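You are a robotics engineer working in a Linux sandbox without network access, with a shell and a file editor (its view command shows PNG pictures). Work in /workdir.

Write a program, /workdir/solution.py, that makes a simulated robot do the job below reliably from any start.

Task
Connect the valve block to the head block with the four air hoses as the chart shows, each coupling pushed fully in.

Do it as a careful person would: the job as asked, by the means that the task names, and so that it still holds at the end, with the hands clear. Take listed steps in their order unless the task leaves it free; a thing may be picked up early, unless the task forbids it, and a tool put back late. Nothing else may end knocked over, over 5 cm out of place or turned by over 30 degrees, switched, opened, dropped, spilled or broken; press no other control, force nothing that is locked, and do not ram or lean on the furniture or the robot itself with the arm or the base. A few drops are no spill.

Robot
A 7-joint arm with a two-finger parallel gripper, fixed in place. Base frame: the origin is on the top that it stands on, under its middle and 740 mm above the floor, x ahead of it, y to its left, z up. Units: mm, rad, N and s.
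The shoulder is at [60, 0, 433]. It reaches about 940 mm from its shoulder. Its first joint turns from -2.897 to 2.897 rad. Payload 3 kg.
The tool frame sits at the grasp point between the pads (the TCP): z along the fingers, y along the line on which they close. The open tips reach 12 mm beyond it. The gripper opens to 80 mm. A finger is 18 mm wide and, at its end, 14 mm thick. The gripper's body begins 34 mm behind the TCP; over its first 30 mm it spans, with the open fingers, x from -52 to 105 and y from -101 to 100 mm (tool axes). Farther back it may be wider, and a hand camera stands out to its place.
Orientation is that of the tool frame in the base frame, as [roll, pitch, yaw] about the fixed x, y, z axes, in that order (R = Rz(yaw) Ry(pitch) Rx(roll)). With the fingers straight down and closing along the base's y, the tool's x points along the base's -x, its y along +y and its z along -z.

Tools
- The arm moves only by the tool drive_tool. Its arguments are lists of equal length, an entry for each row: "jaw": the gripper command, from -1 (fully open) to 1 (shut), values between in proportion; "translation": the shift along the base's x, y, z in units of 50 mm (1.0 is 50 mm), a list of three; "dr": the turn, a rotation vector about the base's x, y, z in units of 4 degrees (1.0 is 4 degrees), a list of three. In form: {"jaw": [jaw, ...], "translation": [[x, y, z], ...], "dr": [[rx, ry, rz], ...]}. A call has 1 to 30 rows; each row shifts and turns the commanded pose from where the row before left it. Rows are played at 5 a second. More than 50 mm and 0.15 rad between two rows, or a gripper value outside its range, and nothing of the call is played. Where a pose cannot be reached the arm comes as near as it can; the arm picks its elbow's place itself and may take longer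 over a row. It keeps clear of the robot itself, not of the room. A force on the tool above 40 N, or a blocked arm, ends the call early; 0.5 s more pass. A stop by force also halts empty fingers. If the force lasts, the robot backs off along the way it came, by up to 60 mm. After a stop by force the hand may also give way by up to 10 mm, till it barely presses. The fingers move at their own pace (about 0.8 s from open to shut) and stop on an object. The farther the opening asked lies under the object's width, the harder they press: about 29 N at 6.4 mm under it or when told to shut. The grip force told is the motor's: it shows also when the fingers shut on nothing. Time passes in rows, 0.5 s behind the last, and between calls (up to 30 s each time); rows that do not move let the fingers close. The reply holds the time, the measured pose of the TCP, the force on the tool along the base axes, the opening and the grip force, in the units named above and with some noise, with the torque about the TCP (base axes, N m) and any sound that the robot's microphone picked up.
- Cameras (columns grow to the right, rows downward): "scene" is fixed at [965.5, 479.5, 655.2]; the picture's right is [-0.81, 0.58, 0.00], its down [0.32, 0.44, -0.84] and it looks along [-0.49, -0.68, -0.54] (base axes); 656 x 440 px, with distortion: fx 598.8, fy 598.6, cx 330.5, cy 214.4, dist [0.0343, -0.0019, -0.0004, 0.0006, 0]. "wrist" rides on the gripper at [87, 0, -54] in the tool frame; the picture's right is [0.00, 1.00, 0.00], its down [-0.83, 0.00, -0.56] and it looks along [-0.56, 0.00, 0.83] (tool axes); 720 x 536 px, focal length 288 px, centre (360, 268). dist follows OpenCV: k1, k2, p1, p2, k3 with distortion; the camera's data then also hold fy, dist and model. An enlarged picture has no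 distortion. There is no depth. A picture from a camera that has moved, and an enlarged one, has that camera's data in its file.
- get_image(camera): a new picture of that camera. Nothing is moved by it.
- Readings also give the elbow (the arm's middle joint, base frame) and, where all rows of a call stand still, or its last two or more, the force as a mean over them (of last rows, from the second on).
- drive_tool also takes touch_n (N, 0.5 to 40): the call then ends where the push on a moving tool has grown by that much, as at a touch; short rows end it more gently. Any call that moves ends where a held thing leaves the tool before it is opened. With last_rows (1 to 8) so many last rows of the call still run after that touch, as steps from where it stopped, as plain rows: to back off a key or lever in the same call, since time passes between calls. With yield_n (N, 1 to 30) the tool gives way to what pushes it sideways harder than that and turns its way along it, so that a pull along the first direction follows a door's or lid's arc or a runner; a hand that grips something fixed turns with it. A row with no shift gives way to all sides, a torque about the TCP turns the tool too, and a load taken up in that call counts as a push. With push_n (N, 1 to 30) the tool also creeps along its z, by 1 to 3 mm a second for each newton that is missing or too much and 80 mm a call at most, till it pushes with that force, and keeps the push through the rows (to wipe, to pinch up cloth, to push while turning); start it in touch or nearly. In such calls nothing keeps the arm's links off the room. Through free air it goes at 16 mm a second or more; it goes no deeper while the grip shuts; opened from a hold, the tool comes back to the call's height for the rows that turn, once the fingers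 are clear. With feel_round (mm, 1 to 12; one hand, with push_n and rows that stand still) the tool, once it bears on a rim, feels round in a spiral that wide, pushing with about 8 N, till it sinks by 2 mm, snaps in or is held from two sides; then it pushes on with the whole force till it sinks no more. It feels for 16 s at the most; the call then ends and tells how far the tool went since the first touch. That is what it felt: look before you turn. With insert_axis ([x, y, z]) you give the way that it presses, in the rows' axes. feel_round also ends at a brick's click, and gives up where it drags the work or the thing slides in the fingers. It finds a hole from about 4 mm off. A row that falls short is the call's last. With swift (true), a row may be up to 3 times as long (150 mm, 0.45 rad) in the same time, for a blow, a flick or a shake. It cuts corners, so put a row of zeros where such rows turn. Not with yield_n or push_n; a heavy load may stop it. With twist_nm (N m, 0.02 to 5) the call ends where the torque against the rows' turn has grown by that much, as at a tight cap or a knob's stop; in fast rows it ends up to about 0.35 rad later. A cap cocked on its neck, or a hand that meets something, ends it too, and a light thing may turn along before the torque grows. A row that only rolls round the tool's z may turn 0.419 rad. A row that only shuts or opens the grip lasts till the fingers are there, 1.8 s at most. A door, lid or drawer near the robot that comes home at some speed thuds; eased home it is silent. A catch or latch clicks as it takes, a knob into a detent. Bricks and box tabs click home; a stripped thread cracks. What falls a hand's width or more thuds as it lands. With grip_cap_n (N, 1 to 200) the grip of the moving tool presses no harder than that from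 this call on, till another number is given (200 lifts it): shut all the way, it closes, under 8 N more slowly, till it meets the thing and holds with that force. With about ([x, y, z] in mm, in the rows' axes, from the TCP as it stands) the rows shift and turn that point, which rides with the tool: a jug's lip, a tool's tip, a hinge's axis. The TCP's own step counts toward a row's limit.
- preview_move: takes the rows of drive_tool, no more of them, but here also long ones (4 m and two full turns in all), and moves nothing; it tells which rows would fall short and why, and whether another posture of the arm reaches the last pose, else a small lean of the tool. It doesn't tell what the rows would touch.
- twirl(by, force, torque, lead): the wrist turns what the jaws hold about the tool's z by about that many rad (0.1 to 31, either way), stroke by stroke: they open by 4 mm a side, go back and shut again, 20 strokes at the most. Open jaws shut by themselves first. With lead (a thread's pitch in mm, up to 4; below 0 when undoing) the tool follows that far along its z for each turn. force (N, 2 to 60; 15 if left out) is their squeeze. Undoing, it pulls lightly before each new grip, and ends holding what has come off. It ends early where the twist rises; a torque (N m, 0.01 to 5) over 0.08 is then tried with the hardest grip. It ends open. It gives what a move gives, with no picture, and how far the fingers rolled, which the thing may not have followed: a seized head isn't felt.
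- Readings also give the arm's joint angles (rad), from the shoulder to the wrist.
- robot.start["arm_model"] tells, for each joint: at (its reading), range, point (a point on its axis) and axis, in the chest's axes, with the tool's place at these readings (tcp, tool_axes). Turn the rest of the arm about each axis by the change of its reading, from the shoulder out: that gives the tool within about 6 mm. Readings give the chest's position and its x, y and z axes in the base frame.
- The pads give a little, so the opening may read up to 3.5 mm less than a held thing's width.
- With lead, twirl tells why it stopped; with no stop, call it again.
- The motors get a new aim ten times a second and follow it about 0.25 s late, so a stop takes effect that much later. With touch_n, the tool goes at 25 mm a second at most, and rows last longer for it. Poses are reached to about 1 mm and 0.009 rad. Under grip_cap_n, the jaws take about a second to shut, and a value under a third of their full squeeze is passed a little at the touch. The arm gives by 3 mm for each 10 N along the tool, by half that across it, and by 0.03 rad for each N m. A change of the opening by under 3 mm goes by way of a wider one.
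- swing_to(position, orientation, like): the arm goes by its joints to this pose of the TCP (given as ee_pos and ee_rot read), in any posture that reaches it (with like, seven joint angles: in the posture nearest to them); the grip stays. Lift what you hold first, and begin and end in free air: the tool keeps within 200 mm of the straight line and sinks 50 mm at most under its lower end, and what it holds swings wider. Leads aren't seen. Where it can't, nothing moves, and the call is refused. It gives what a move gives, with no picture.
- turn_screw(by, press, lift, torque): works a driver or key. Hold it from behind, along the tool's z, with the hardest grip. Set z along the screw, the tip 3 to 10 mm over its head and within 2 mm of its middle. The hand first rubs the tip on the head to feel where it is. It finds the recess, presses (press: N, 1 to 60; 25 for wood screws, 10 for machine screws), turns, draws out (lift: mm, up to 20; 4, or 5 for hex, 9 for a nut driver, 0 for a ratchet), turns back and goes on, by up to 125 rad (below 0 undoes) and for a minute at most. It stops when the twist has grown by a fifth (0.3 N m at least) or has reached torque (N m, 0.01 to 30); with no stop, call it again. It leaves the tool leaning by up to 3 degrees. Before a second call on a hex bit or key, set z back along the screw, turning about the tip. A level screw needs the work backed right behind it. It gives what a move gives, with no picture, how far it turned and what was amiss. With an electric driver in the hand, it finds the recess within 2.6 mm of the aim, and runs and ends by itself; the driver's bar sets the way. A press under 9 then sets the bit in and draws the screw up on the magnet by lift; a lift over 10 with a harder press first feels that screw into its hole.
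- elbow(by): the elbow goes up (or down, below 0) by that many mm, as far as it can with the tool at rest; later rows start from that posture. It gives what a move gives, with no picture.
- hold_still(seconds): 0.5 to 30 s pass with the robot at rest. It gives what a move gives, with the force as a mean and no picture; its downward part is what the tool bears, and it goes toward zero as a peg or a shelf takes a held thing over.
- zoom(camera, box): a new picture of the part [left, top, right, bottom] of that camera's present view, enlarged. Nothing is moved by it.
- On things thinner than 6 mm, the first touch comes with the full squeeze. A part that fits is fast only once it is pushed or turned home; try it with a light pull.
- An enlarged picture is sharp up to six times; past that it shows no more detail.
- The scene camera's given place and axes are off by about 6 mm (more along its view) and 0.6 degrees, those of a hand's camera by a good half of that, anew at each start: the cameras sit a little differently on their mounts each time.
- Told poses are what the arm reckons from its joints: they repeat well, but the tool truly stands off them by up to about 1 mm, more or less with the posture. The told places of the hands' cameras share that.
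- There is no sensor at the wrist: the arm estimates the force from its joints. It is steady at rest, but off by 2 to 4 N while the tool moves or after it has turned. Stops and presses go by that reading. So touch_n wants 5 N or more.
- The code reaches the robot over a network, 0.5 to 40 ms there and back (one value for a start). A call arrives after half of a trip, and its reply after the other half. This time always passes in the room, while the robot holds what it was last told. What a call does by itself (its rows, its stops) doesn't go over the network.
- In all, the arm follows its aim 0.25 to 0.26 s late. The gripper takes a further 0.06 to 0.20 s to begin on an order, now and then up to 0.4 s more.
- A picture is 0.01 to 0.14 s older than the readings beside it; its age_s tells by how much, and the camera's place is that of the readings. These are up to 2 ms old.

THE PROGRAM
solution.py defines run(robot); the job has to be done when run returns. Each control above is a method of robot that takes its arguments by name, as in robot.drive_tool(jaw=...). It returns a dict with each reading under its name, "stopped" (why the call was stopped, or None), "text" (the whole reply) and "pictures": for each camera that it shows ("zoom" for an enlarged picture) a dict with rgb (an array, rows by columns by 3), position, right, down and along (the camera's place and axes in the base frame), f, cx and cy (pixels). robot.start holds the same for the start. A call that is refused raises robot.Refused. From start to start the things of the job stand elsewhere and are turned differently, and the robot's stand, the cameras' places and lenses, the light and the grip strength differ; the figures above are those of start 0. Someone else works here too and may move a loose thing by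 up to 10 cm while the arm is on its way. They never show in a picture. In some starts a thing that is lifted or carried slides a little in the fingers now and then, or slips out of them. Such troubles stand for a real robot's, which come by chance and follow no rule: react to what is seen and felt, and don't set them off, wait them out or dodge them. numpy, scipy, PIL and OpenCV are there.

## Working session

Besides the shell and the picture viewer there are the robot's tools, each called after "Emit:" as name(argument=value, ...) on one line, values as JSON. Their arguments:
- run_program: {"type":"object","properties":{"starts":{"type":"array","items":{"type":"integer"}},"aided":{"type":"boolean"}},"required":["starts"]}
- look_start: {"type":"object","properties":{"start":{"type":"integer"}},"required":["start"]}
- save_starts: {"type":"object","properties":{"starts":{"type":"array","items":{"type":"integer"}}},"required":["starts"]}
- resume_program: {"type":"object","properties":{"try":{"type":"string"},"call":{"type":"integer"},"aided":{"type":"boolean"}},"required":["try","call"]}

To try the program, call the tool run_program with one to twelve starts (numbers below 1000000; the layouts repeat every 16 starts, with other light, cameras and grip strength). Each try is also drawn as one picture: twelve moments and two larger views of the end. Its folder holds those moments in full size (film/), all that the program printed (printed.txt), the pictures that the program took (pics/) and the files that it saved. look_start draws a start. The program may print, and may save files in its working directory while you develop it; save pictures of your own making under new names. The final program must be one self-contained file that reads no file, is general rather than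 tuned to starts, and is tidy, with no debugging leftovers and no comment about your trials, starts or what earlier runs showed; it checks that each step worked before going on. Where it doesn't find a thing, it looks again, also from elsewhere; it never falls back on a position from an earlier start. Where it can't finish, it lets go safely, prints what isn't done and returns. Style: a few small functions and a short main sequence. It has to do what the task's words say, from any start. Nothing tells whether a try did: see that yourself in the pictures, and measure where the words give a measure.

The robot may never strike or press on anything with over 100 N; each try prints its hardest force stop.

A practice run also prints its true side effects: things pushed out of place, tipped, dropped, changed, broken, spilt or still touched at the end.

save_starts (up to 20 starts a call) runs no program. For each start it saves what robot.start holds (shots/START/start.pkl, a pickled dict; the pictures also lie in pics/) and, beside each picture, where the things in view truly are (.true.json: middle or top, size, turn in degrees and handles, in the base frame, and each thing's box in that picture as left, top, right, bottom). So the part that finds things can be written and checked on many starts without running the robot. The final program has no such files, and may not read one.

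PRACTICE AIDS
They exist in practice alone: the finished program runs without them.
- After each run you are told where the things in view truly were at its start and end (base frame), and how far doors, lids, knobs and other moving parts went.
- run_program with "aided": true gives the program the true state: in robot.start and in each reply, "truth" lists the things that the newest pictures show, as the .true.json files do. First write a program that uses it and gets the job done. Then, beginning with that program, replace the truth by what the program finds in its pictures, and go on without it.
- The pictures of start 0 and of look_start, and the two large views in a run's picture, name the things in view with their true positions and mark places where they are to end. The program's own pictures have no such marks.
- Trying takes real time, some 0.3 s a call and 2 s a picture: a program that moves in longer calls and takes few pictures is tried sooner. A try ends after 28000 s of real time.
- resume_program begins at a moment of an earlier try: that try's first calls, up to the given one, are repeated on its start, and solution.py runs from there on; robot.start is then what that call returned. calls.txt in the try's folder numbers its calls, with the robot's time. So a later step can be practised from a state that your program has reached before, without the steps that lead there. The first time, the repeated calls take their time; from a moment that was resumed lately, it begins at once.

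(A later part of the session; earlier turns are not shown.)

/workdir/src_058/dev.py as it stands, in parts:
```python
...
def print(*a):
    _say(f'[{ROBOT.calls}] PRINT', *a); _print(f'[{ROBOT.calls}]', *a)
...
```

Emit:
run_program(starts=[405,407,410,411,413,415,403,409,400,401,402,404])

```text
start 405: the program ran to its end; ended at 709 s after 476 calls; force stops 0; side effects: none; picture: runs/061_start405/film.png
truly, at the start (base frame, mm): red hose middle [604.0, -78.0, 4.0]; red coupling middle [872.0, -63.0, 8.0], turned 93.0 degrees; red coupling middle [335.0, -91.0, 8.0], turned 93.0 degrees; blue hose middle [536.0, -174.0, 4.0]; blue coupling middle [769.0, -193.0, 8.0], turned 85.0 degrees; blue coupling middle [303.0, -153.0, 8.0], turned 85.0 degrees; yellow hose middle [454.0, 100.0, 4.0]; yellow coupling middle [699.0, 60.0, 8.0], turned 85.0 degrees; yellow coupling middle [219.0, 176.0, 8.0], turned 63.0 degrees; green hose middle [414.0, -134.0, 4.0]; green coupling middle [628.0, -142.0, 8.0], turned 87.0 degrees; green coupling middle [200.0, -122.0, 8.0], turned 87.0 degrees
truly, at the end (base frame, mm): red hose middle [510.0, 160.0, 12.0]; red coupling middle [672.0, 47.0, 26.0], turned 0.0 degrees; red coupling middle [336.0, 47.0, 26.0], turned -180.0 degrees; blue hose middle [530.0, 165.0, 21.0]; blue coupling middle [624.0, 47.0, 26.0], turned 180.0 degrees; blue coupling middle [432.0, 47.0, 26.0], turned 0.0 degrees; yellow hose middle [434.0, 159.0, 12.0]; yellow coupling middle [576.0, 47.0, 26.0], turned 0.0 degrees; yellow coupling middle [288.0, 47.0, 26.0], turned 180.0 degrees; green hose middle [457.0, 158.0, 16.0]; green coupling middle [528.0, 47.0, 26.0], turned 0.0 degrees; green coupling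 middle [384.0, 47.0, 26.0], turned -180.0 degrees; hose chart middle [410.0, -316.0, 133.0], turned 180.0 degrees
Trying again: stopped in row 3: the held thing left the tool; the commanded pose is now the measured one
Trying again: the hand met something on its way down
Trying again: stopped in row 3: the held thing left the tool; the commanded pose is now the measured one
All four hoses are connected.

start 407: the program ran to its end; ended at 583 s after 374 calls; force stops 0; side effects: none; picture: runs/061_start407/film.png
truly, at the start (base frame, mm): red hose middle [551.0, -154.0, 4.0]; red coupling middle [819.0, -179.0, 8.0], turned 87.0 degrees; red coupling middle [283.0, -129.0, 8.0], turned 90.0 degrees; blue hose middle [518.0, -224.0, 4.0]; blue coupling middle [750.0, -195.0, 8.0], turned 97.0 degrees; blue coupling middle [285.0, -250.0, 8.0], turned 97.0 degrees; yellow hose middle [534.0, 32.0, 4.0]; yellow coupling middle [781.0, 1.0, 8.0], turned 83.0 degrees; yellow coupling middle [287.0, 62.0, 8.0], turned 83.0 degrees; green hose middle [444.0, -149.0, 6.0]; green coupling middle [642.0, -78.0, 8.0], turned 117.0 degrees; green coupling middle [233.0, -170.0, 8.0], turned 88.0 degrees
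truly, at the end (base frame, mm): red hose middle [506.0, 112.0, 16.0]; red coupling middle [672.0, -3.0, 26.0], turned 0.0 degrees; red coupling middle [336.0, -3.0, 26.0], turned 180.0 degrees; blue hose middle [524.0, 115.0, 19.0]; blue coupling middle [624.0, -3.0, 26.0], turned 0.0 degrees; blue coupling middle [432.0, -3.0, 26.0], turned -180.0 degrees; yellow hose middle [434.0, 109.0, 11.0]; yellow coupling middle [576.0, -3.0, 26.0], turned 0.0 degrees; yellow coupling middle [288.0, -3.0, 26.0], turned 180.0 degrees; green hose middle [458.0, 108.0, 14.0]; green coupling middle [528.0, -3.0, 26.0], turned 0.0 degrees; green coupling middle [384.0, -3.0, 26.0], turned -179.0 degrees; hose chart middle [524.0, -390.0, 133.0], turned -175.0 degrees
All four hoses are connected.

start 410: the program ran to its end; ended at 739 s after 451 calls; force stops 0; side effects: none; picture: runs/061_start410/film.png
truly, at the start (base frame, mm): red hose middle [476.0, -198.0, 4.0]; red coupling middle [745.0, -198.0, 8.0], turned 90.0 degrees; red coupling middle [207.0, -196.0, 8.0], turned 90.0 degrees; blue hose middle [485.0, -274.0, 4.0]; blue coupling middle [719.0, -283.0, 8.0], turned 88.0 degrees; blue coupling middle [252.0, -263.0, 8.0], turned 88.0 degrees; yellow hose middle [526.0, -153.0, 4.0]; yellow coupling middle [775.0, -148.0, 8.0], turned 91.0 degrees; yellow coupling middle [277.0, -159.0, 8.0], turned 91.0 degrees; green hose middle [468.0, -231.0, 4.0]; green coupling middle [682.0, -229.0, 8.0], turned 90.0 degrees; green coupling middle [254.0, -229.0, 8.0], turned 90.0 degrees
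truly, at the end (base frame, mm): red hose middle [508.0, 60.0, 12.0]; red coupling middle [672.0, -53.0, 26.0], turned 0.0 degrees; red coupling middle [336.0, -53.0, 26.0], turned 180.0 degrees; blue hose middle [530.0, 64.0, 21.0]; blue coupling middle [624.0, -53.0, 26.0], turned -180.0 degrees; blue coupling middle [432.0, -53.0, 26.0], turned 1.0 degrees; yellow hose middle [439.0, 58.0, 11.0]; yellow coupling middle [576.0, -53.0, 26.0], turned 0.0 degrees; yellow coupling middle [288.0, -53.0, 26.0], turned 180.0 degrees; green hose middle [457.0, 58.0, 16.0]; green coupling middle [528.0, -53.0, 26.0], turned 0.0 degrees; green coupling middle [384.0, -53.0, 26.0], turned -180.0 degrees; hose chart middle [407.0, -403.0, 133.0], turned -178.0 degrees
All four hoses are connected.

start 411: the program ran to its end; ended at 643 s after 425 calls; force stops 0; side effects: none; picture: runs/061_start411/film.png
truly, at the start (base frame, mm): red hose middle [564.0, -156.0, 4.0]; red coupling middle [833.0, -132.0, 8.0], turned 97.0 degrees; red coupling middle [296.0, -174.0, 8.0], turned 96.0 degrees; blue hose middle [439.0, -232.0, 5.0]; blue coupling middle [667.0, -283.0, 8.0], turned 75.0 degrees; blue coupling middle [210.0, -180.0, 8.0], turned 75.0 degrees; yellow hose middle [526.0, -38.0, 4.0]; yellow coupling middle [773.0, -64.0, 8.0], turned 84.0 degrees; yellow coupling middle [278.0, -12.0, 8.0], turned 84.0 degrees; green hose middle [586.0, -269.0, 4.0]; green coupling middle [794.0, -219.0, 8.0], turned 102.0 degrees; green coupling middle [377.0, -316.0, 8.0], turned 103.0 degrees; hose chart middle [520.0, -457.0, 133.0], turned 177.0 degrees
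truly, at the end (base frame, mm): red hose middle [508.0, 62.0, 12.0]; red coupling middle [672.0, -53.0, 26.0], turned 0.0 degrees; red coupling middle [336.0, -53.0, 26.0], turned -180.0 degrees; blue hose middle [531.0, 65.0, 17.0]; blue coupling middle [624.0, -53.0, 26.0], turned 0.0 degrees; blue coupling middle [432.0, -53.0, 26.0], turned -180.0 degrees; yellow hose middle [434.0, 59.0, 12.0]; yellow coupling middle [576.0, -53.0, 26.0], turned 0.0 degrees; yellow coupling middle [288.0, -53.0, 26.0], turned 180.0 degrees; green hose middle [456.0, 58.0, 20.0]; green coupling middle [528.0, -53.0, 26.0], turned 0.0 degrees; green coupling middle [384.0, -53.0, 26.0], turned -180.0 degrees; hose chart middle [520.0, -457.0, 133.0], turned 177.0 degrees
Trying again: stopped in row 2: the held thing left the tool; the commanded pose is now the measured one
All four hoses are connected.

start 413: the program ran to its end; ended at 702 s after 476 calls; force stops 0; side effects: none; picture: runs/061_start413/film.png
truly, at the start (base frame, mm): red hose middle [490.0, -168.0, 4.0]; red coupling middle [758.0, -160.0, 8.0], turned 94.0 degrees; red coupling middle [223.0, -146.0, 8.0], turned 80.0 degrees; blue hose middle [355.0, -258.0, 4.0]; blue coupling middle [589.0, -265.0, 8.0], turned 88.0 degrees; blue coupling middle [121.0, -249.0, 8.0], turned 88.0 degrees; yellow hose middle [495.0, -18.0, 4.0]; yellow coupling middle [743.0, -30.0, 8.0], turned 87.0 degrees; yellow coupling middle [246.0, -6.0, 8.0], turned 87.0 degrees; green hose middle [304.0, -197.0, 4.0]; green coupling middle [517.0, -218.0, 8.0], turned 84.0 degrees; green coupling middle [91.0, -173.0, 8.0], turned 85.0 degrees; hose chart middle [423.0, -418.0, 133.0], turned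 -179.0 degrees
truly, at the end (base frame, mm): red hose middle [405.0, 62.0, 13.0]; red coupling middle [572.0, -53.0, 26.0], turned 1.0 degrees; red coupling middle [236.0, -53.0, 26.0], turned 179.0 degrees; blue hose middle [426.0, 65.0, 18.0]; blue coupling middle [524.0, -53.0, 26.0], turned 0.0 degrees; blue coupling middle [332.0, -53.0, 26.0], turned 180.0 degrees; yellow hose middle [334.0, 58.0, 12.0]; yellow coupling middle [476.0, -53.0, 26.0], turned 0.0 degrees; yellow coupling middle [188.0, -53.0, 26.0], turned 179.0 degrees; green hose middle [359.0, 58.0, 18.0]; green coupling middle [428.0, -53.0, 26.0], turned 0.0 degrees; green coupling middle [284.0, -53.0, 26.0], turned -180.0 degrees; hose chart middle [423.0, -418.0, 133.0], turned -179.0 degrees
All four hoses are connected.

start 415: the program ran to its end; ended at 719 s after 468 calls; force stops 0; side effects: none; picture: runs/061_start415/film.png
truly, at the start (base frame, mm): red hose middle [466.0, 175.0, 6.0]; red coupling middle [657.0, 363.0, 8.0], turned 130.0 degrees; red coupling middle [274.0, -10.0, 12.0], turned 137.0 degrees; blue hose middle [486.0, 75.0, 4.0]; blue coupling middle [646.0, 245.0, 8.0], turned 137.0 degrees; blue coupling middle [324.0, -94.0, 8.0], turned 137.0 degrees; yellow hose middle [376.0, 171.0, 4.0]; yellow coupling middle [566.0, 333.0, 8.0], turned 131.0 degrees; yellow coupling middle [188.0, 9.0, 8.0], turned 131.0 degrees; green hose middle [380.0, 71.0, 8.0]; green coupling middle [574.0, 142.0, 9.0], turned 88.0 degrees; green coupling middle [207.0, -52.0, 9.0], turned 120.0 degrees; hose chart middle [591.0, -21.0, 133.0], turned -138.0 degrees; pack of hose clips middle [378.0, -329.0, 20.0], turned -141.0 degrees
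truly, at the end (base frame, mm): red hose middle [287.0, 368.0, 11.0]; red coupling middle [477.0, 402.0, 26.0], turned 45.0 degrees; red coupling middle [240.0, 165.0, 26.0], turned -135.0 degrees; blue hose middle [294.0, 386.0, 17.0]; blue coupling middle [443.0, 368.0, 26.0], turned 45.0 degrees; blue coupling middle [308.0, 233.0, 26.0], turned -135.0 degrees; yellow hose middle [228.0, 313.0, 15.0]; yellow coupling middle [409.0, 334.0, 26.0], turned -134.0 degrees; yellow coupling middle [206.0, 131.0, 26.0], turned 44.0 degrees; green hose middle [268.0, 341.0, 23.0]; green coupling middle [376.0, 301.0, 26.0], turned -136.0 degrees; green coupling middle [274.0, 199.0, 26.0], turned 45.0 degrees; hose chart middle [591.0, -21.0, 133.0], turned -138.0 degrees
All four hoses are connected.

start 403: the program ran to its end; ended at 704 s after 463 calls; force stops 0; side effects: none; picture: runs/061_start403/film.png
truly, at the start (base frame, mm): red hose middle [439.0, 426.0, 4.0]; red coupling middle [590.0, 647.0, 8.0], turned 150.0 degrees; red coupling middle [257.0, 230.0, 8.0], turned 132.0 degrees; blue hose middle [471.0, 328.0, 4.0]; blue coupling middle [619.0, 509.0, 8.0], turned 140.0 degrees; blue coupling middle [321.0, 149.0, 8.0], turned 140.0 degrees; yellow hose middle [328.0, 360.0, 4.0]; yellow coupling middle [525.0, 506.0, 8.0], turned 119.0 degrees; yellow coupling middle [175.0, 167.0, 8.0], turned 153.0 degrees; green hose middle [379.0, 273.0, 4.0]; green coupling middle [525.0, 429.0, 8.0], turned 136.0 degrees; green coupling middle [230.0, 120.0, 8.0], turned 136.0 degrees
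truly, at the end (base frame, mm): red hose middle [211.0, 509.0, 12.0]; red coupling middle [407.0, 544.0, 26.0], turned 45.0 degrees; red coupling middle [169.0, 306.0, 26.0], turned -135.0 degrees; blue hose middle [219.0, 522.0, 18.0]; blue coupling middle [373.0, 510.0, 26.0], turned 45.0 degrees; blue coupling middle [237.0, 374.0, 26.0], turned -135.0 degrees; yellow hose middle [154.0, 450.0, 14.0]; yellow coupling middle [339.0, 476.0, 26.0], turned -135.0 degrees; yellow coupling middle [135.0, 272.0, 26.0], turned 45.0 degrees; green hose middle [175.0, 469.0, 17.0]; green coupling middle [305.0, 442.0, 26.0], turned 45.0 degrees; green coupling middle [203.0, 340.0, 26.0], turned -135.0 degrees; hose chart middle [589.0, 230.0, 133.0], turned -134.0 degrees
All four hoses are connected.

start 409: the program ran to its end; ended at 782 s after 493 calls; force stops 0; side effects: none; picture: runs/061_start409/film.png
truly, at the start (base frame, mm): red hose middle [425.0, 188.0, 4.0]; red coupling middle [600.0, 393.0, 8.0], turned 139.0 degrees; red coupling middle [255.0, -19.0, 8.0], turned 144.0 degrees; blue hose middle [638.0, 177.0, 4.0]; blue coupling middle [825.0, 318.0, 8.0], turned 127.0 degrees; blue coupling middle [451.0, 37.0, 8.0], turned 127.0 degrees; yellow hose middle [382.0, 349.0, 4.0]; yellow coupling middle [557.0, 526.0, 8.0], turned 135.0 degrees; yellow coupling middle [208.0, 171.0, 8.0], turned 135.0 degrees; green hose middle [381.0, 100.0, 6.0]; green coupling middle [555.0, 222.0, 8.0], turned 130.0 degrees; green coupling middle [188.0, 11.0, 8.0], turned 110.0 degrees; hose chart middle [642.0, 7.0, 133.0], turned -136.0 degrees
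truly, at the end (base frame, mm): red hose middle [282.0, 368.0, 12.0]; red coupling middle [477.0, 402.0, 26.0], turned 45.0 degrees; red coupling middle [240.0, 165.0, 26.0], turned -135.0 degrees; blue hose middle [289.0, 381.0, 18.0]; blue coupling middle [443.0, 368.0, 26.0], turned 45.0 degrees; blue coupling middle [308.0, 233.0, 26.0], turned -135.0 degrees; yellow hose middle [230.0, 313.0, 12.0]; yellow coupling middle [409.0, 334.0, 26.0], turned 45.0 degrees; yellow coupling middle [206.0, 131.0, 26.0], turned -136.0 degrees; green hose middle [246.0, 328.0, 16.0]; green coupling middle [375.0, 301.0, 25.0], turned 44.0 degrees; green coupling middle [273.0, 199.0, 26.0], turned -134.0 degrees; hose chart middle [642.0, 6.0, 133.0], turned -136.0 degrees
All four hoses are connected.

start 400: the program ran to its end; ended at 676 s after 422 calls; force stops 0; side effects: none; picture: runs/061_start400/film.png
truly, at the start (base frame, mm): red hose middle [468.0, -189.0, 4.0]; red coupling middle [736.0, -179.0, 8.0], turned 92.0 degrees; red coupling middle [199.0, -196.0, 8.0], turned 92.0 degrees; blue hose middle [540.0, -284.0, 4.0]; blue coupling middle [774.0, -296.0, 8.0], turned 87.0 degrees; blue coupling middle [307.0, -269.0, 8.0], turned 87.0 degrees; yellow hose middle [435.0, -147.0, 4.0]; yellow coupling middle [684.0, -139.0, 8.0], turned 92.0 degrees; yellow coupling middle [186.0, -155.0, 8.0], turned 92.0 degrees; green hose middle [418.0, -231.0, 4.0]; green coupling middle [632.0, -229.0, 8.0], turned 90.0 degrees; green coupling middle [204.0, -229.0, 8.0], turned 90.0 degrees; hose chart middle [377.0, -429.0, 133.0], turned -174.0 degrees
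truly, at the end (base frame, mm): red hose middle [459.0, 60.0, 13.0]; red coupling middle [622.0, -53.0, 26.0], turned 0.0 degrees; red coupling middle [286.0, -53.0, 26.0], turned -180.0 degrees; blue hose middle [474.0, 65.0, 18.0]; blue coupling middle [574.0, -53.0, 26.0], turned 0.0 degrees; blue coupling middle [382.0, -53.0, 26.0], turned -180.0 degrees; yellow hose middle [390.0, 58.0, 11.0]; yellow coupling middle [526.0, -53.0, 26.0], turned 0.0 degrees; yellow coupling middle [238.0, -53.0, 26.0], turned 180.0 degrees; green hose middle [406.0, 58.0, 16.0]; green coupling middle [478.0, -53.0, 26.0], turned 0.0 degrees; green coupling middle [334.0, -53.0, 26.0], turned -179.0 degrees; hose chart middle [377.0, -429.0, 133.0], turned -174.0 degrees
Trying again: the fingers did not get hold
All four hoses are connected.

start 401: the program ran to its end; ended at 642 s after 407 calls; force stops 0; side effects: none; picture: runs/061_start401/film.png
truly, at the start (base frame, mm): red hose middle [559.0, -159.0, 4.0]; red coupling middle [826.0, -131.0, 8.0], turned 95.0 degrees; red coupling middle [291.0, -185.0, 8.0], turned 96.0 degrees; blue hose middle [546.0, -267.0, 4.0]; blue coupling middle [780.0, -259.0, 8.0], turned 92.0 degrees; blue coupling middle [312.0, -274.0, 8.0], turned 92.0 degrees; yellow hose middle [448.0, -145.0, 6.0]; yellow coupling middle [695.0, -171.0, 9.0], turned 79.0 degrees; yellow coupling middle [199.0, -134.0, 8.0], turned 88.0 degrees; green hose middle [479.0, -228.0, 4.0]; green coupling middle [693.0, -226.0, 8.0], turned 90.0 degrees; green coupling middle [265.0, -226.0, 8.0], turned 90.0 degrees; hose chart middle [490.0, -419.0, 133.0], turned 175.0 degrees
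truly, at the end (base frame, mm): red hose middle [509.0, 61.0, 12.0]; red coupling middle [672.0, -53.0, 26.0], turned 0.0 degrees; red coupling middle [336.0, -53.0, 26.0], turned -180.0 degrees; blue hose middle [533.0, 65.0, 22.0]; blue coupling middle [624.0, -53.0, 26.0], turned -178.0 degrees; blue coupling middle [432.0, -53.0, 26.0], turned 0.0 degrees; yellow hose middle [439.0, 58.0, 11.0]; yellow coupling middle [576.0, -53.0, 26.0], turned 0.0 degrees; yellow coupling middle [288.0, -53.0, 26.0], turned -180.0 degrees; green hose middle [456.0, 58.0, 16.0]; green coupling middle [528.0, -53.0, 26.0], turned -1.0 degrees; green coupling middle [384.0, -53.0, 26.0], turned -179.0 degrees; hose chart middle [490.0, -419.0, 133.0], turned 175.0 degrees
All four hoses are connected.

start 402: the program ran to its end; ended at 680 s after 423 calls; force stops 0; side effects: none; picture: runs/061_start402/film.png
truly, at the start (base frame, mm): red hose middle [581.0, -146.0, 4.0]; red coupling middle [848.0, -111.0, 8.0], turned 97.0 degrees; red coupling middle [314.0, -180.0, 8.0], turned 97.0 degrees; blue hose middle [491.0, -269.0, 4.0]; blue coupling middle [725.0, -271.0, 8.0], turned 89.0 degrees; blue coupling middle [257.0, -266.0, 8.0], turned 89.0 degrees; yellow hose middle [423.0, -152.0, 6.0]; yellow coupling middle [666.0, -188.0, 9.0], turned 73.0 degrees; yellow coupling middle [174.0, -150.0, 8.0], turned 92.0 degrees; green hose middle [538.0, -223.0, 4.0]; green coupling middle [751.0, -211.0, 8.0], turned 92.0 degrees; green coupling middle [324.0, -230.0, 8.0], turned 93.0 degrees
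truly, at the end (base frame, mm): red hose middle [509.0, 61.0, 12.0]; red coupling middle [672.0, -53.0, 26.0], turned 0.0 degrees; red coupling middle [336.0, -53.0, 26.0], turned -180.0 degrees; blue hose middle [523.0, 65.0, 18.0]; blue coupling middle [624.0, -53.0, 26.0], turned 0.0 degrees; blue coupling middle [432.0, -53.0, 26.0], turned -180.0 degrees; yellow hose middle [439.0, 58.0, 11.0]; yellow coupling middle [576.0, -53.0, 26.0], turned 0.0 degrees; yellow coupling middle [288.0, -53.0, 26.0], turned -180.0 degrees; green hose middle [457.0, 58.0, 16.0]; green coupling middle [528.0, -53.0, 26.0], turned -1.0 degrees; green coupling middle [384.0, -53.0, 26.0], turned -179.0 degrees; hose chart middle [384.0, -410.0, 133.0], turned -173.0 degrees
All four hoses are connected.

start 404: the program ran to its end; ended at 637 s after 404 calls; force stops 0; side effects: none; picture: runs/061_start404/film.png
truly, at the start (base frame, mm): red hose middle [510.0, -130.0, 4.0]; red coupling middle [779.0, -115.0, 8.0], turned 93.0 degrees; red coupling middle [241.0, -142.0, 8.0], turned 93.0 degrees; blue hose middle [589.0, -189.0, 4.0]; blue coupling middle [821.0, -162.0, 8.0], turned 96.0 degrees; blue coupling middle [356.0, -214.0, 8.0], turned 96.0 degrees; yellow hose middle [562.0, -86.0, 4.0]; yellow coupling middle [810.0, -78.0, 8.0], turned 92.0 degrees; yellow coupling middle [313.0, -96.0, 8.0], turned 92.0 degrees; green hose middle [459.0, -139.0, 16.0]; green coupling middle [638.0, -39.0, 56.0], turned 130.0 degrees; green coupling middle [255.0, -182.0, 8.0], turned 91.0 degrees; hose chart middle [479.0, -392.0, 133.0], turned 174.0 degrees
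truly, at the end (base frame, mm): red hose middle [506.0, 111.0, 17.0]; red coupling middle [672.0, -3.0, 26.0], turned 0.0 degrees; red coupling middle [336.0, -3.0, 26.0], turned 180.0 degrees; blue hose middle [526.0, 115.0, 20.0]; blue coupling middle [624.0, -3.0, 26.0], turned 0.0 degrees; blue coupling middle [432.0, -3.0, 26.0], turned -180.0 degrees; yellow hose middle [439.0, 108.0, 14.0]; yellow coupling middle [576.0, -3.0, 26.0], turned 0.0 degrees; yellow coupling middle [288.0, -3.0, 26.0], turned -180.0 degrees; green hose middle [451.0, 107.0, 13.0]; green coupling middle [528.0, -3.0, 26.0], turned 0.0 degrees; green coupling middle [384.0, -3.0, 26.0], turned -179.0 degrees; hose chart middle [479.0, -392.0, 133.0], turned 174.0 degrees
All four hoses are connected.
```

Emit:
run_program(starts=[406,408,412,414])

```text
start 406: the program ran to its end; ended at 824 s after 481 calls; force stops 0; side effects: none; picture: runs/062_start406/film.png
truly, at the start (base frame, mm): red hose middle [485.0, -174.0, 4.0]; red coupling middle [754.0, -171.0, 8.0], turned 90.0 degrees; red coupling middle [216.0, -174.0, 8.0], turned 90.0 degrees; blue hose middle [431.0, -254.0, 6.0]; blue coupling middle [660.0, -303.0, 8.0], turned 77.0 degrees; blue coupling middle [200.0, -216.0, 8.0], turned 83.0 degrees; yellow hose middle [581.0, -275.0, 4.0]; yellow coupling middle [830.0, -270.0, 8.0], turned 90.0 degrees; yellow coupling middle [332.0, -282.0, 8.0], turned 91.0 degrees; green hose middle [511.0, -219.0, 4.0]; green coupling middle [725.0, -225.0, 8.0], turned 88.0 degrees; green coupling middle [297.0, -210.0, 8.0], turned 88.0 degrees
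truly, at the end (base frame, mm): red hose middle [509.0, 61.0, 11.0]; red coupling middle [672.0, -53.0, 26.0], turned 0.0 degrees; red coupling middle [336.0, -53.0, 26.0], turned 180.0 degrees; blue hose middle [530.0, 64.0, 16.0]; blue coupling middle [624.0, -53.0, 26.0], turned 0.0 degrees; blue coupling middle [432.0, -53.0, 26.0], turned -179.0 degrees; yellow hose middle [438.0, 59.0, 18.0]; yellow coupling middle [576.0, -53.0, 26.0], turned 0.0 degrees; yellow coupling middle [288.0, -53.0, 26.0], turned 180.0 degrees; green hose middle [457.0, 58.0, 14.0]; green coupling middle [528.0, -53.0, 26.0], turned -1.0 degrees; green coupling middle [384.0, -53.0, 26.0], turned -180.0 degrees; hose chart middle [493.0, -418.0, 133.0], turned -179.0 degrees
Trying again: the fingers did not get hold
All four hoses are connected.

start 408: the program ran to its end; ended at 740 s after 459 calls; force stops 0; side effects: none; picture: runs/062_start408/film.png
truly, at the start (base frame, mm): red hose middle [567.0, -1.0, 4.0]; red coupling middle [817.0, -67.0, 8.0], turned 58.0 degrees; red coupling middle [306.0, -35.0, 8.0], turned 107.0 degrees; blue hose middle [582.0, -250.0, 7.0]; blue coupling middle [815.0, -235.0, 8.0], turned 91.0 degrees; blue coupling middle [348.0, -272.0, 8.0], turned 94.0 degrees; yellow hose middle [467.0, -151.0, 4.0]; yellow coupling middle [716.0, -150.0, 8.0], turned 90.0 degrees; yellow coupling middle [218.0, -153.0, 8.0], turned 90.0 degrees; green hose middle [602.0, -255.0, 4.0]; green coupling middle [814.0, -282.0, 8.0], turned 88.0 degrees; green coupling middle [394.0, -209.0, 8.0], turned 79.0 degrees; hose chart middle [518.0, -407.0, 133.0], turned -177.0 degrees
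truly, at the end (base frame, mm): red hose middle [506.0, 60.0, 11.0]; red coupling middle [672.0, -53.0, 26.0], turned 0.0 degrees; red coupling middle [336.0, -53.0, 26.0], turned 180.0 degrees; blue hose middle [523.0, 64.0, 15.0]; blue coupling middle [624.0, -53.0, 26.0], turned 0.0 degrees; blue coupling middle [432.0, -53.0, 26.0], turned -180.0 degrees; yellow hose middle [438.0, 58.0, 13.0]; yellow coupling middle [576.0, -53.0, 26.0], turned 1.0 degrees; yellow coupling middle [288.0, -53.0, 26.0], turned -180.0 degrees; green hose middle [457.0, 58.0, 18.0]; green coupling middle [528.0, -53.0, 26.0], turned 0.0 degrees; green coupling middle [384.0, -53.0, 26.0], turned -180.0 degrees; hose chart middle [518.0, -407.0, 133.0], turned -177.0 degrees
All four hoses are connected.

start 412: the program ran to its end; ended at 682 s after 438 calls; force stops 0; side effects: none; picture: runs/062_start412/film.png
truly, at the start (base frame, mm): red hose middle [542.0, -138.0, 6.0]; red coupling middle [810.0, -144.0, 8.0], turned 86.0 degrees; red coupling middle [273.0, -134.0, 8.0], turned 87.0 degrees; blue hose middle [412.0, -210.0, 4.0]; blue coupling middle [646.0, -207.0, 8.0], turned 90.0 degrees; blue coupling middle [178.0, -210.0, 8.0], turned 90.0 degrees; yellow hose middle [589.0, -136.0, 4.0]; yellow coupling middle [834.0, -180.0, 8.0], turned 83.0 degrees; yellow coupling middle [342.0, -104.0, 8.0], turned 88.0 degrees; green hose middle [501.0, -172.0, 4.0]; green coupling middle [715.0, -176.0, 8.0], turned 87.0 degrees; green coupling middle [287.0, -166.0, 8.0], turned 89.0 degrees
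truly, at the end (base frame, mm): red hose middle [500.0, 103.0, 13.0]; red coupling middle [672.0, -3.0, 26.0], turned 180.0 degrees; red coupling middle [336.0, -2.0, 26.0], turned -180.0 degrees; blue hose middle [527.0, 115.0, 19.0]; blue coupling middle [624.0, -3.0, 26.0], turned 0.0 degrees; blue coupling middle [432.0, -3.0, 26.0], turned -179.0 degrees; yellow hose middle [440.0, 108.0, 12.0]; yellow coupling middle [576.0, -3.0, 26.0], turned 0.0 degrees; yellow coupling middle [288.0, -3.0, 26.0], turned 180.0 degrees; green hose middle [454.0, 108.0, 17.0]; green coupling middle [528.0, -3.0, 26.0], turned 0.0 degrees; green coupling middle [384.0, -3.0, 26.0], turned -180.0 degrees; hose chart middle [536.0, -365.0, 133.0], turned -172.0 degrees
All four hoses are connected.

start 414: the program ran to its end; ended at 878 s after 508 calls; force stops 0; side effects: none; picture: runs/062_start414/film.png
truly, at the start (base frame, mm): red hose middle [463.0, -136.0, 6.0]; red coupling middle [724.0, -192.0, 8.0], turned -110.0 degrees; blue hose middle [438.0, -285.0, 4.0]; blue coupling middle [672.0, -289.0, 8.0], turned 89.0 degrees; blue coupling middle [205.0, -279.0, 8.0], turned 89.0 degrees; yellow hose middle [555.0, -156.0, 4.0]; yellow coupling middle [803.0, -146.0, 8.0], turned 91.0 degrees; green hose middle [479.0, -229.0, 4.0]; green coupling middle [693.0, -222.0, 8.0], turned 91.0 degrees; green coupling middle [265.0, -232.0, 8.0], turned 91.0 degrees
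truly, at the end (base frame, mm): red hose middle [494.0, 59.0, 14.0]; red coupling middle [672.0, -53.0, 26.0], turned -179.0 degrees; red coupling middle [336.0, -53.0, 26.0], turned 0.0 degrees; blue hose middle [524.0, 65.0, 19.0]; blue coupling middle [624.0, -53.0, 26.0], turned 0.0 degrees; blue coupling middle [432.0, -53.0, 26.0], turned -180.0 degrees; yellow hose middle [437.0, 59.0, 13.0]; yellow coupling middle [576.0, -53.0, 26.0], turned 0.0 degrees; yellow coupling middle [288.0, -53.0, 26.0], turned 180.0 degrees; green hose middle [456.0, 58.0, 16.0]; green coupling middle [528.0, -53.0, 26.0], turned 0.0 degrees; green coupling middle [384.0, -53.0, 26.0], turned -179.0 degrees; hose chart middle [516.0, -438.0, 133.0], turned -174.0 degrees
Trying again: there is no room to take the red hose
Trying again: there is no room to take the red hose
Trying again: there is no room to take the red hose
Trying again: there is no room to take the red hose
Trying again: the hand met something on its way down
All four hoses are connected.
```

```bash
cd /workdir && cmp solution.py final_061.py && echo same; python3 - <<'EOF'
from PIL import Image
im=Image.open('runs/061_start409/film.png'); im.crop((0,600,1280,1000)).save('v/m.png')
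EOF
grep -n "#" solution.py | grep -iE "start [0-9]|run |trial|layout|debug|todo" ; grep -nE "^import|^from" solution.py | wc -l; cat runs/06[12]_*/printed.txt | sed 's/stopped in row [0-9]*: //' | sort | uniq -c
```

```text
same
10
     16 All four hoses are connected.
      2 Trying again: the fingers did not get hold
      2 Trying again: the hand met something on its way down
      3 Trying again: the held thing left the tool; the commanded pose is now the measured one
      4 Trying again: there is no room to take the red hose
```

View /workdir/v/m.png

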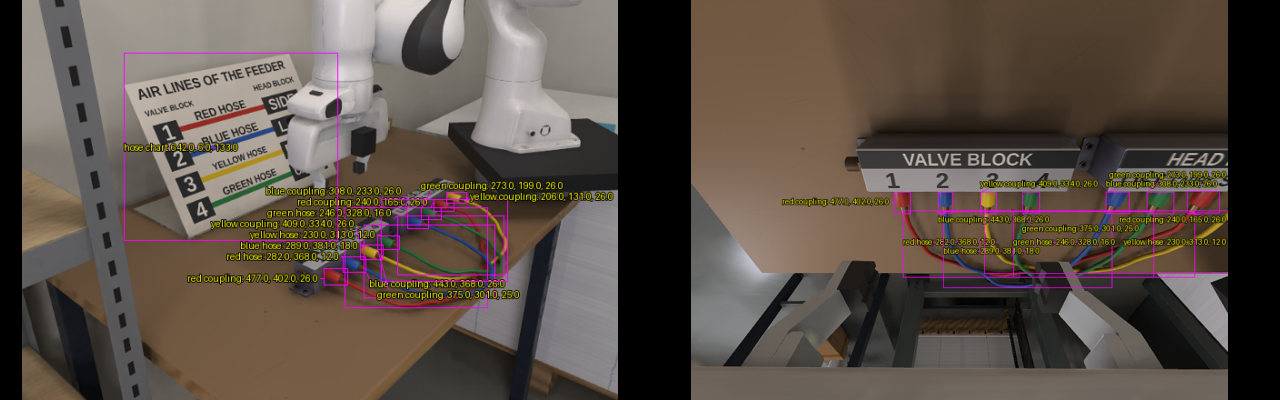

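```bash
cd /workdir && f=$(find . -name final_061.py | head -1) && cmp solution.py "$f" && echo "identical to $f" && python3 -c "import ast;ast.parse(open('solution.py').read());print('parses')" && wc -l solution.py && (grep -nE "truth|open\(|pickle|imwrite|imread|np\.load|np\.save" solution.py || echo "no truth or file use")
```

```text
identical to ./final_061.py
parses
1149 solution.py
832:    def is_open(place):
1017:def bring_into_open(arm, scene, colour, end, port):
1086:        bring_into_open(arm, scene, colour, far_end(hose.line, start), ports[0])
1098:            bring_into_open(arm, scene, colour, sleeve.middle, port)
```

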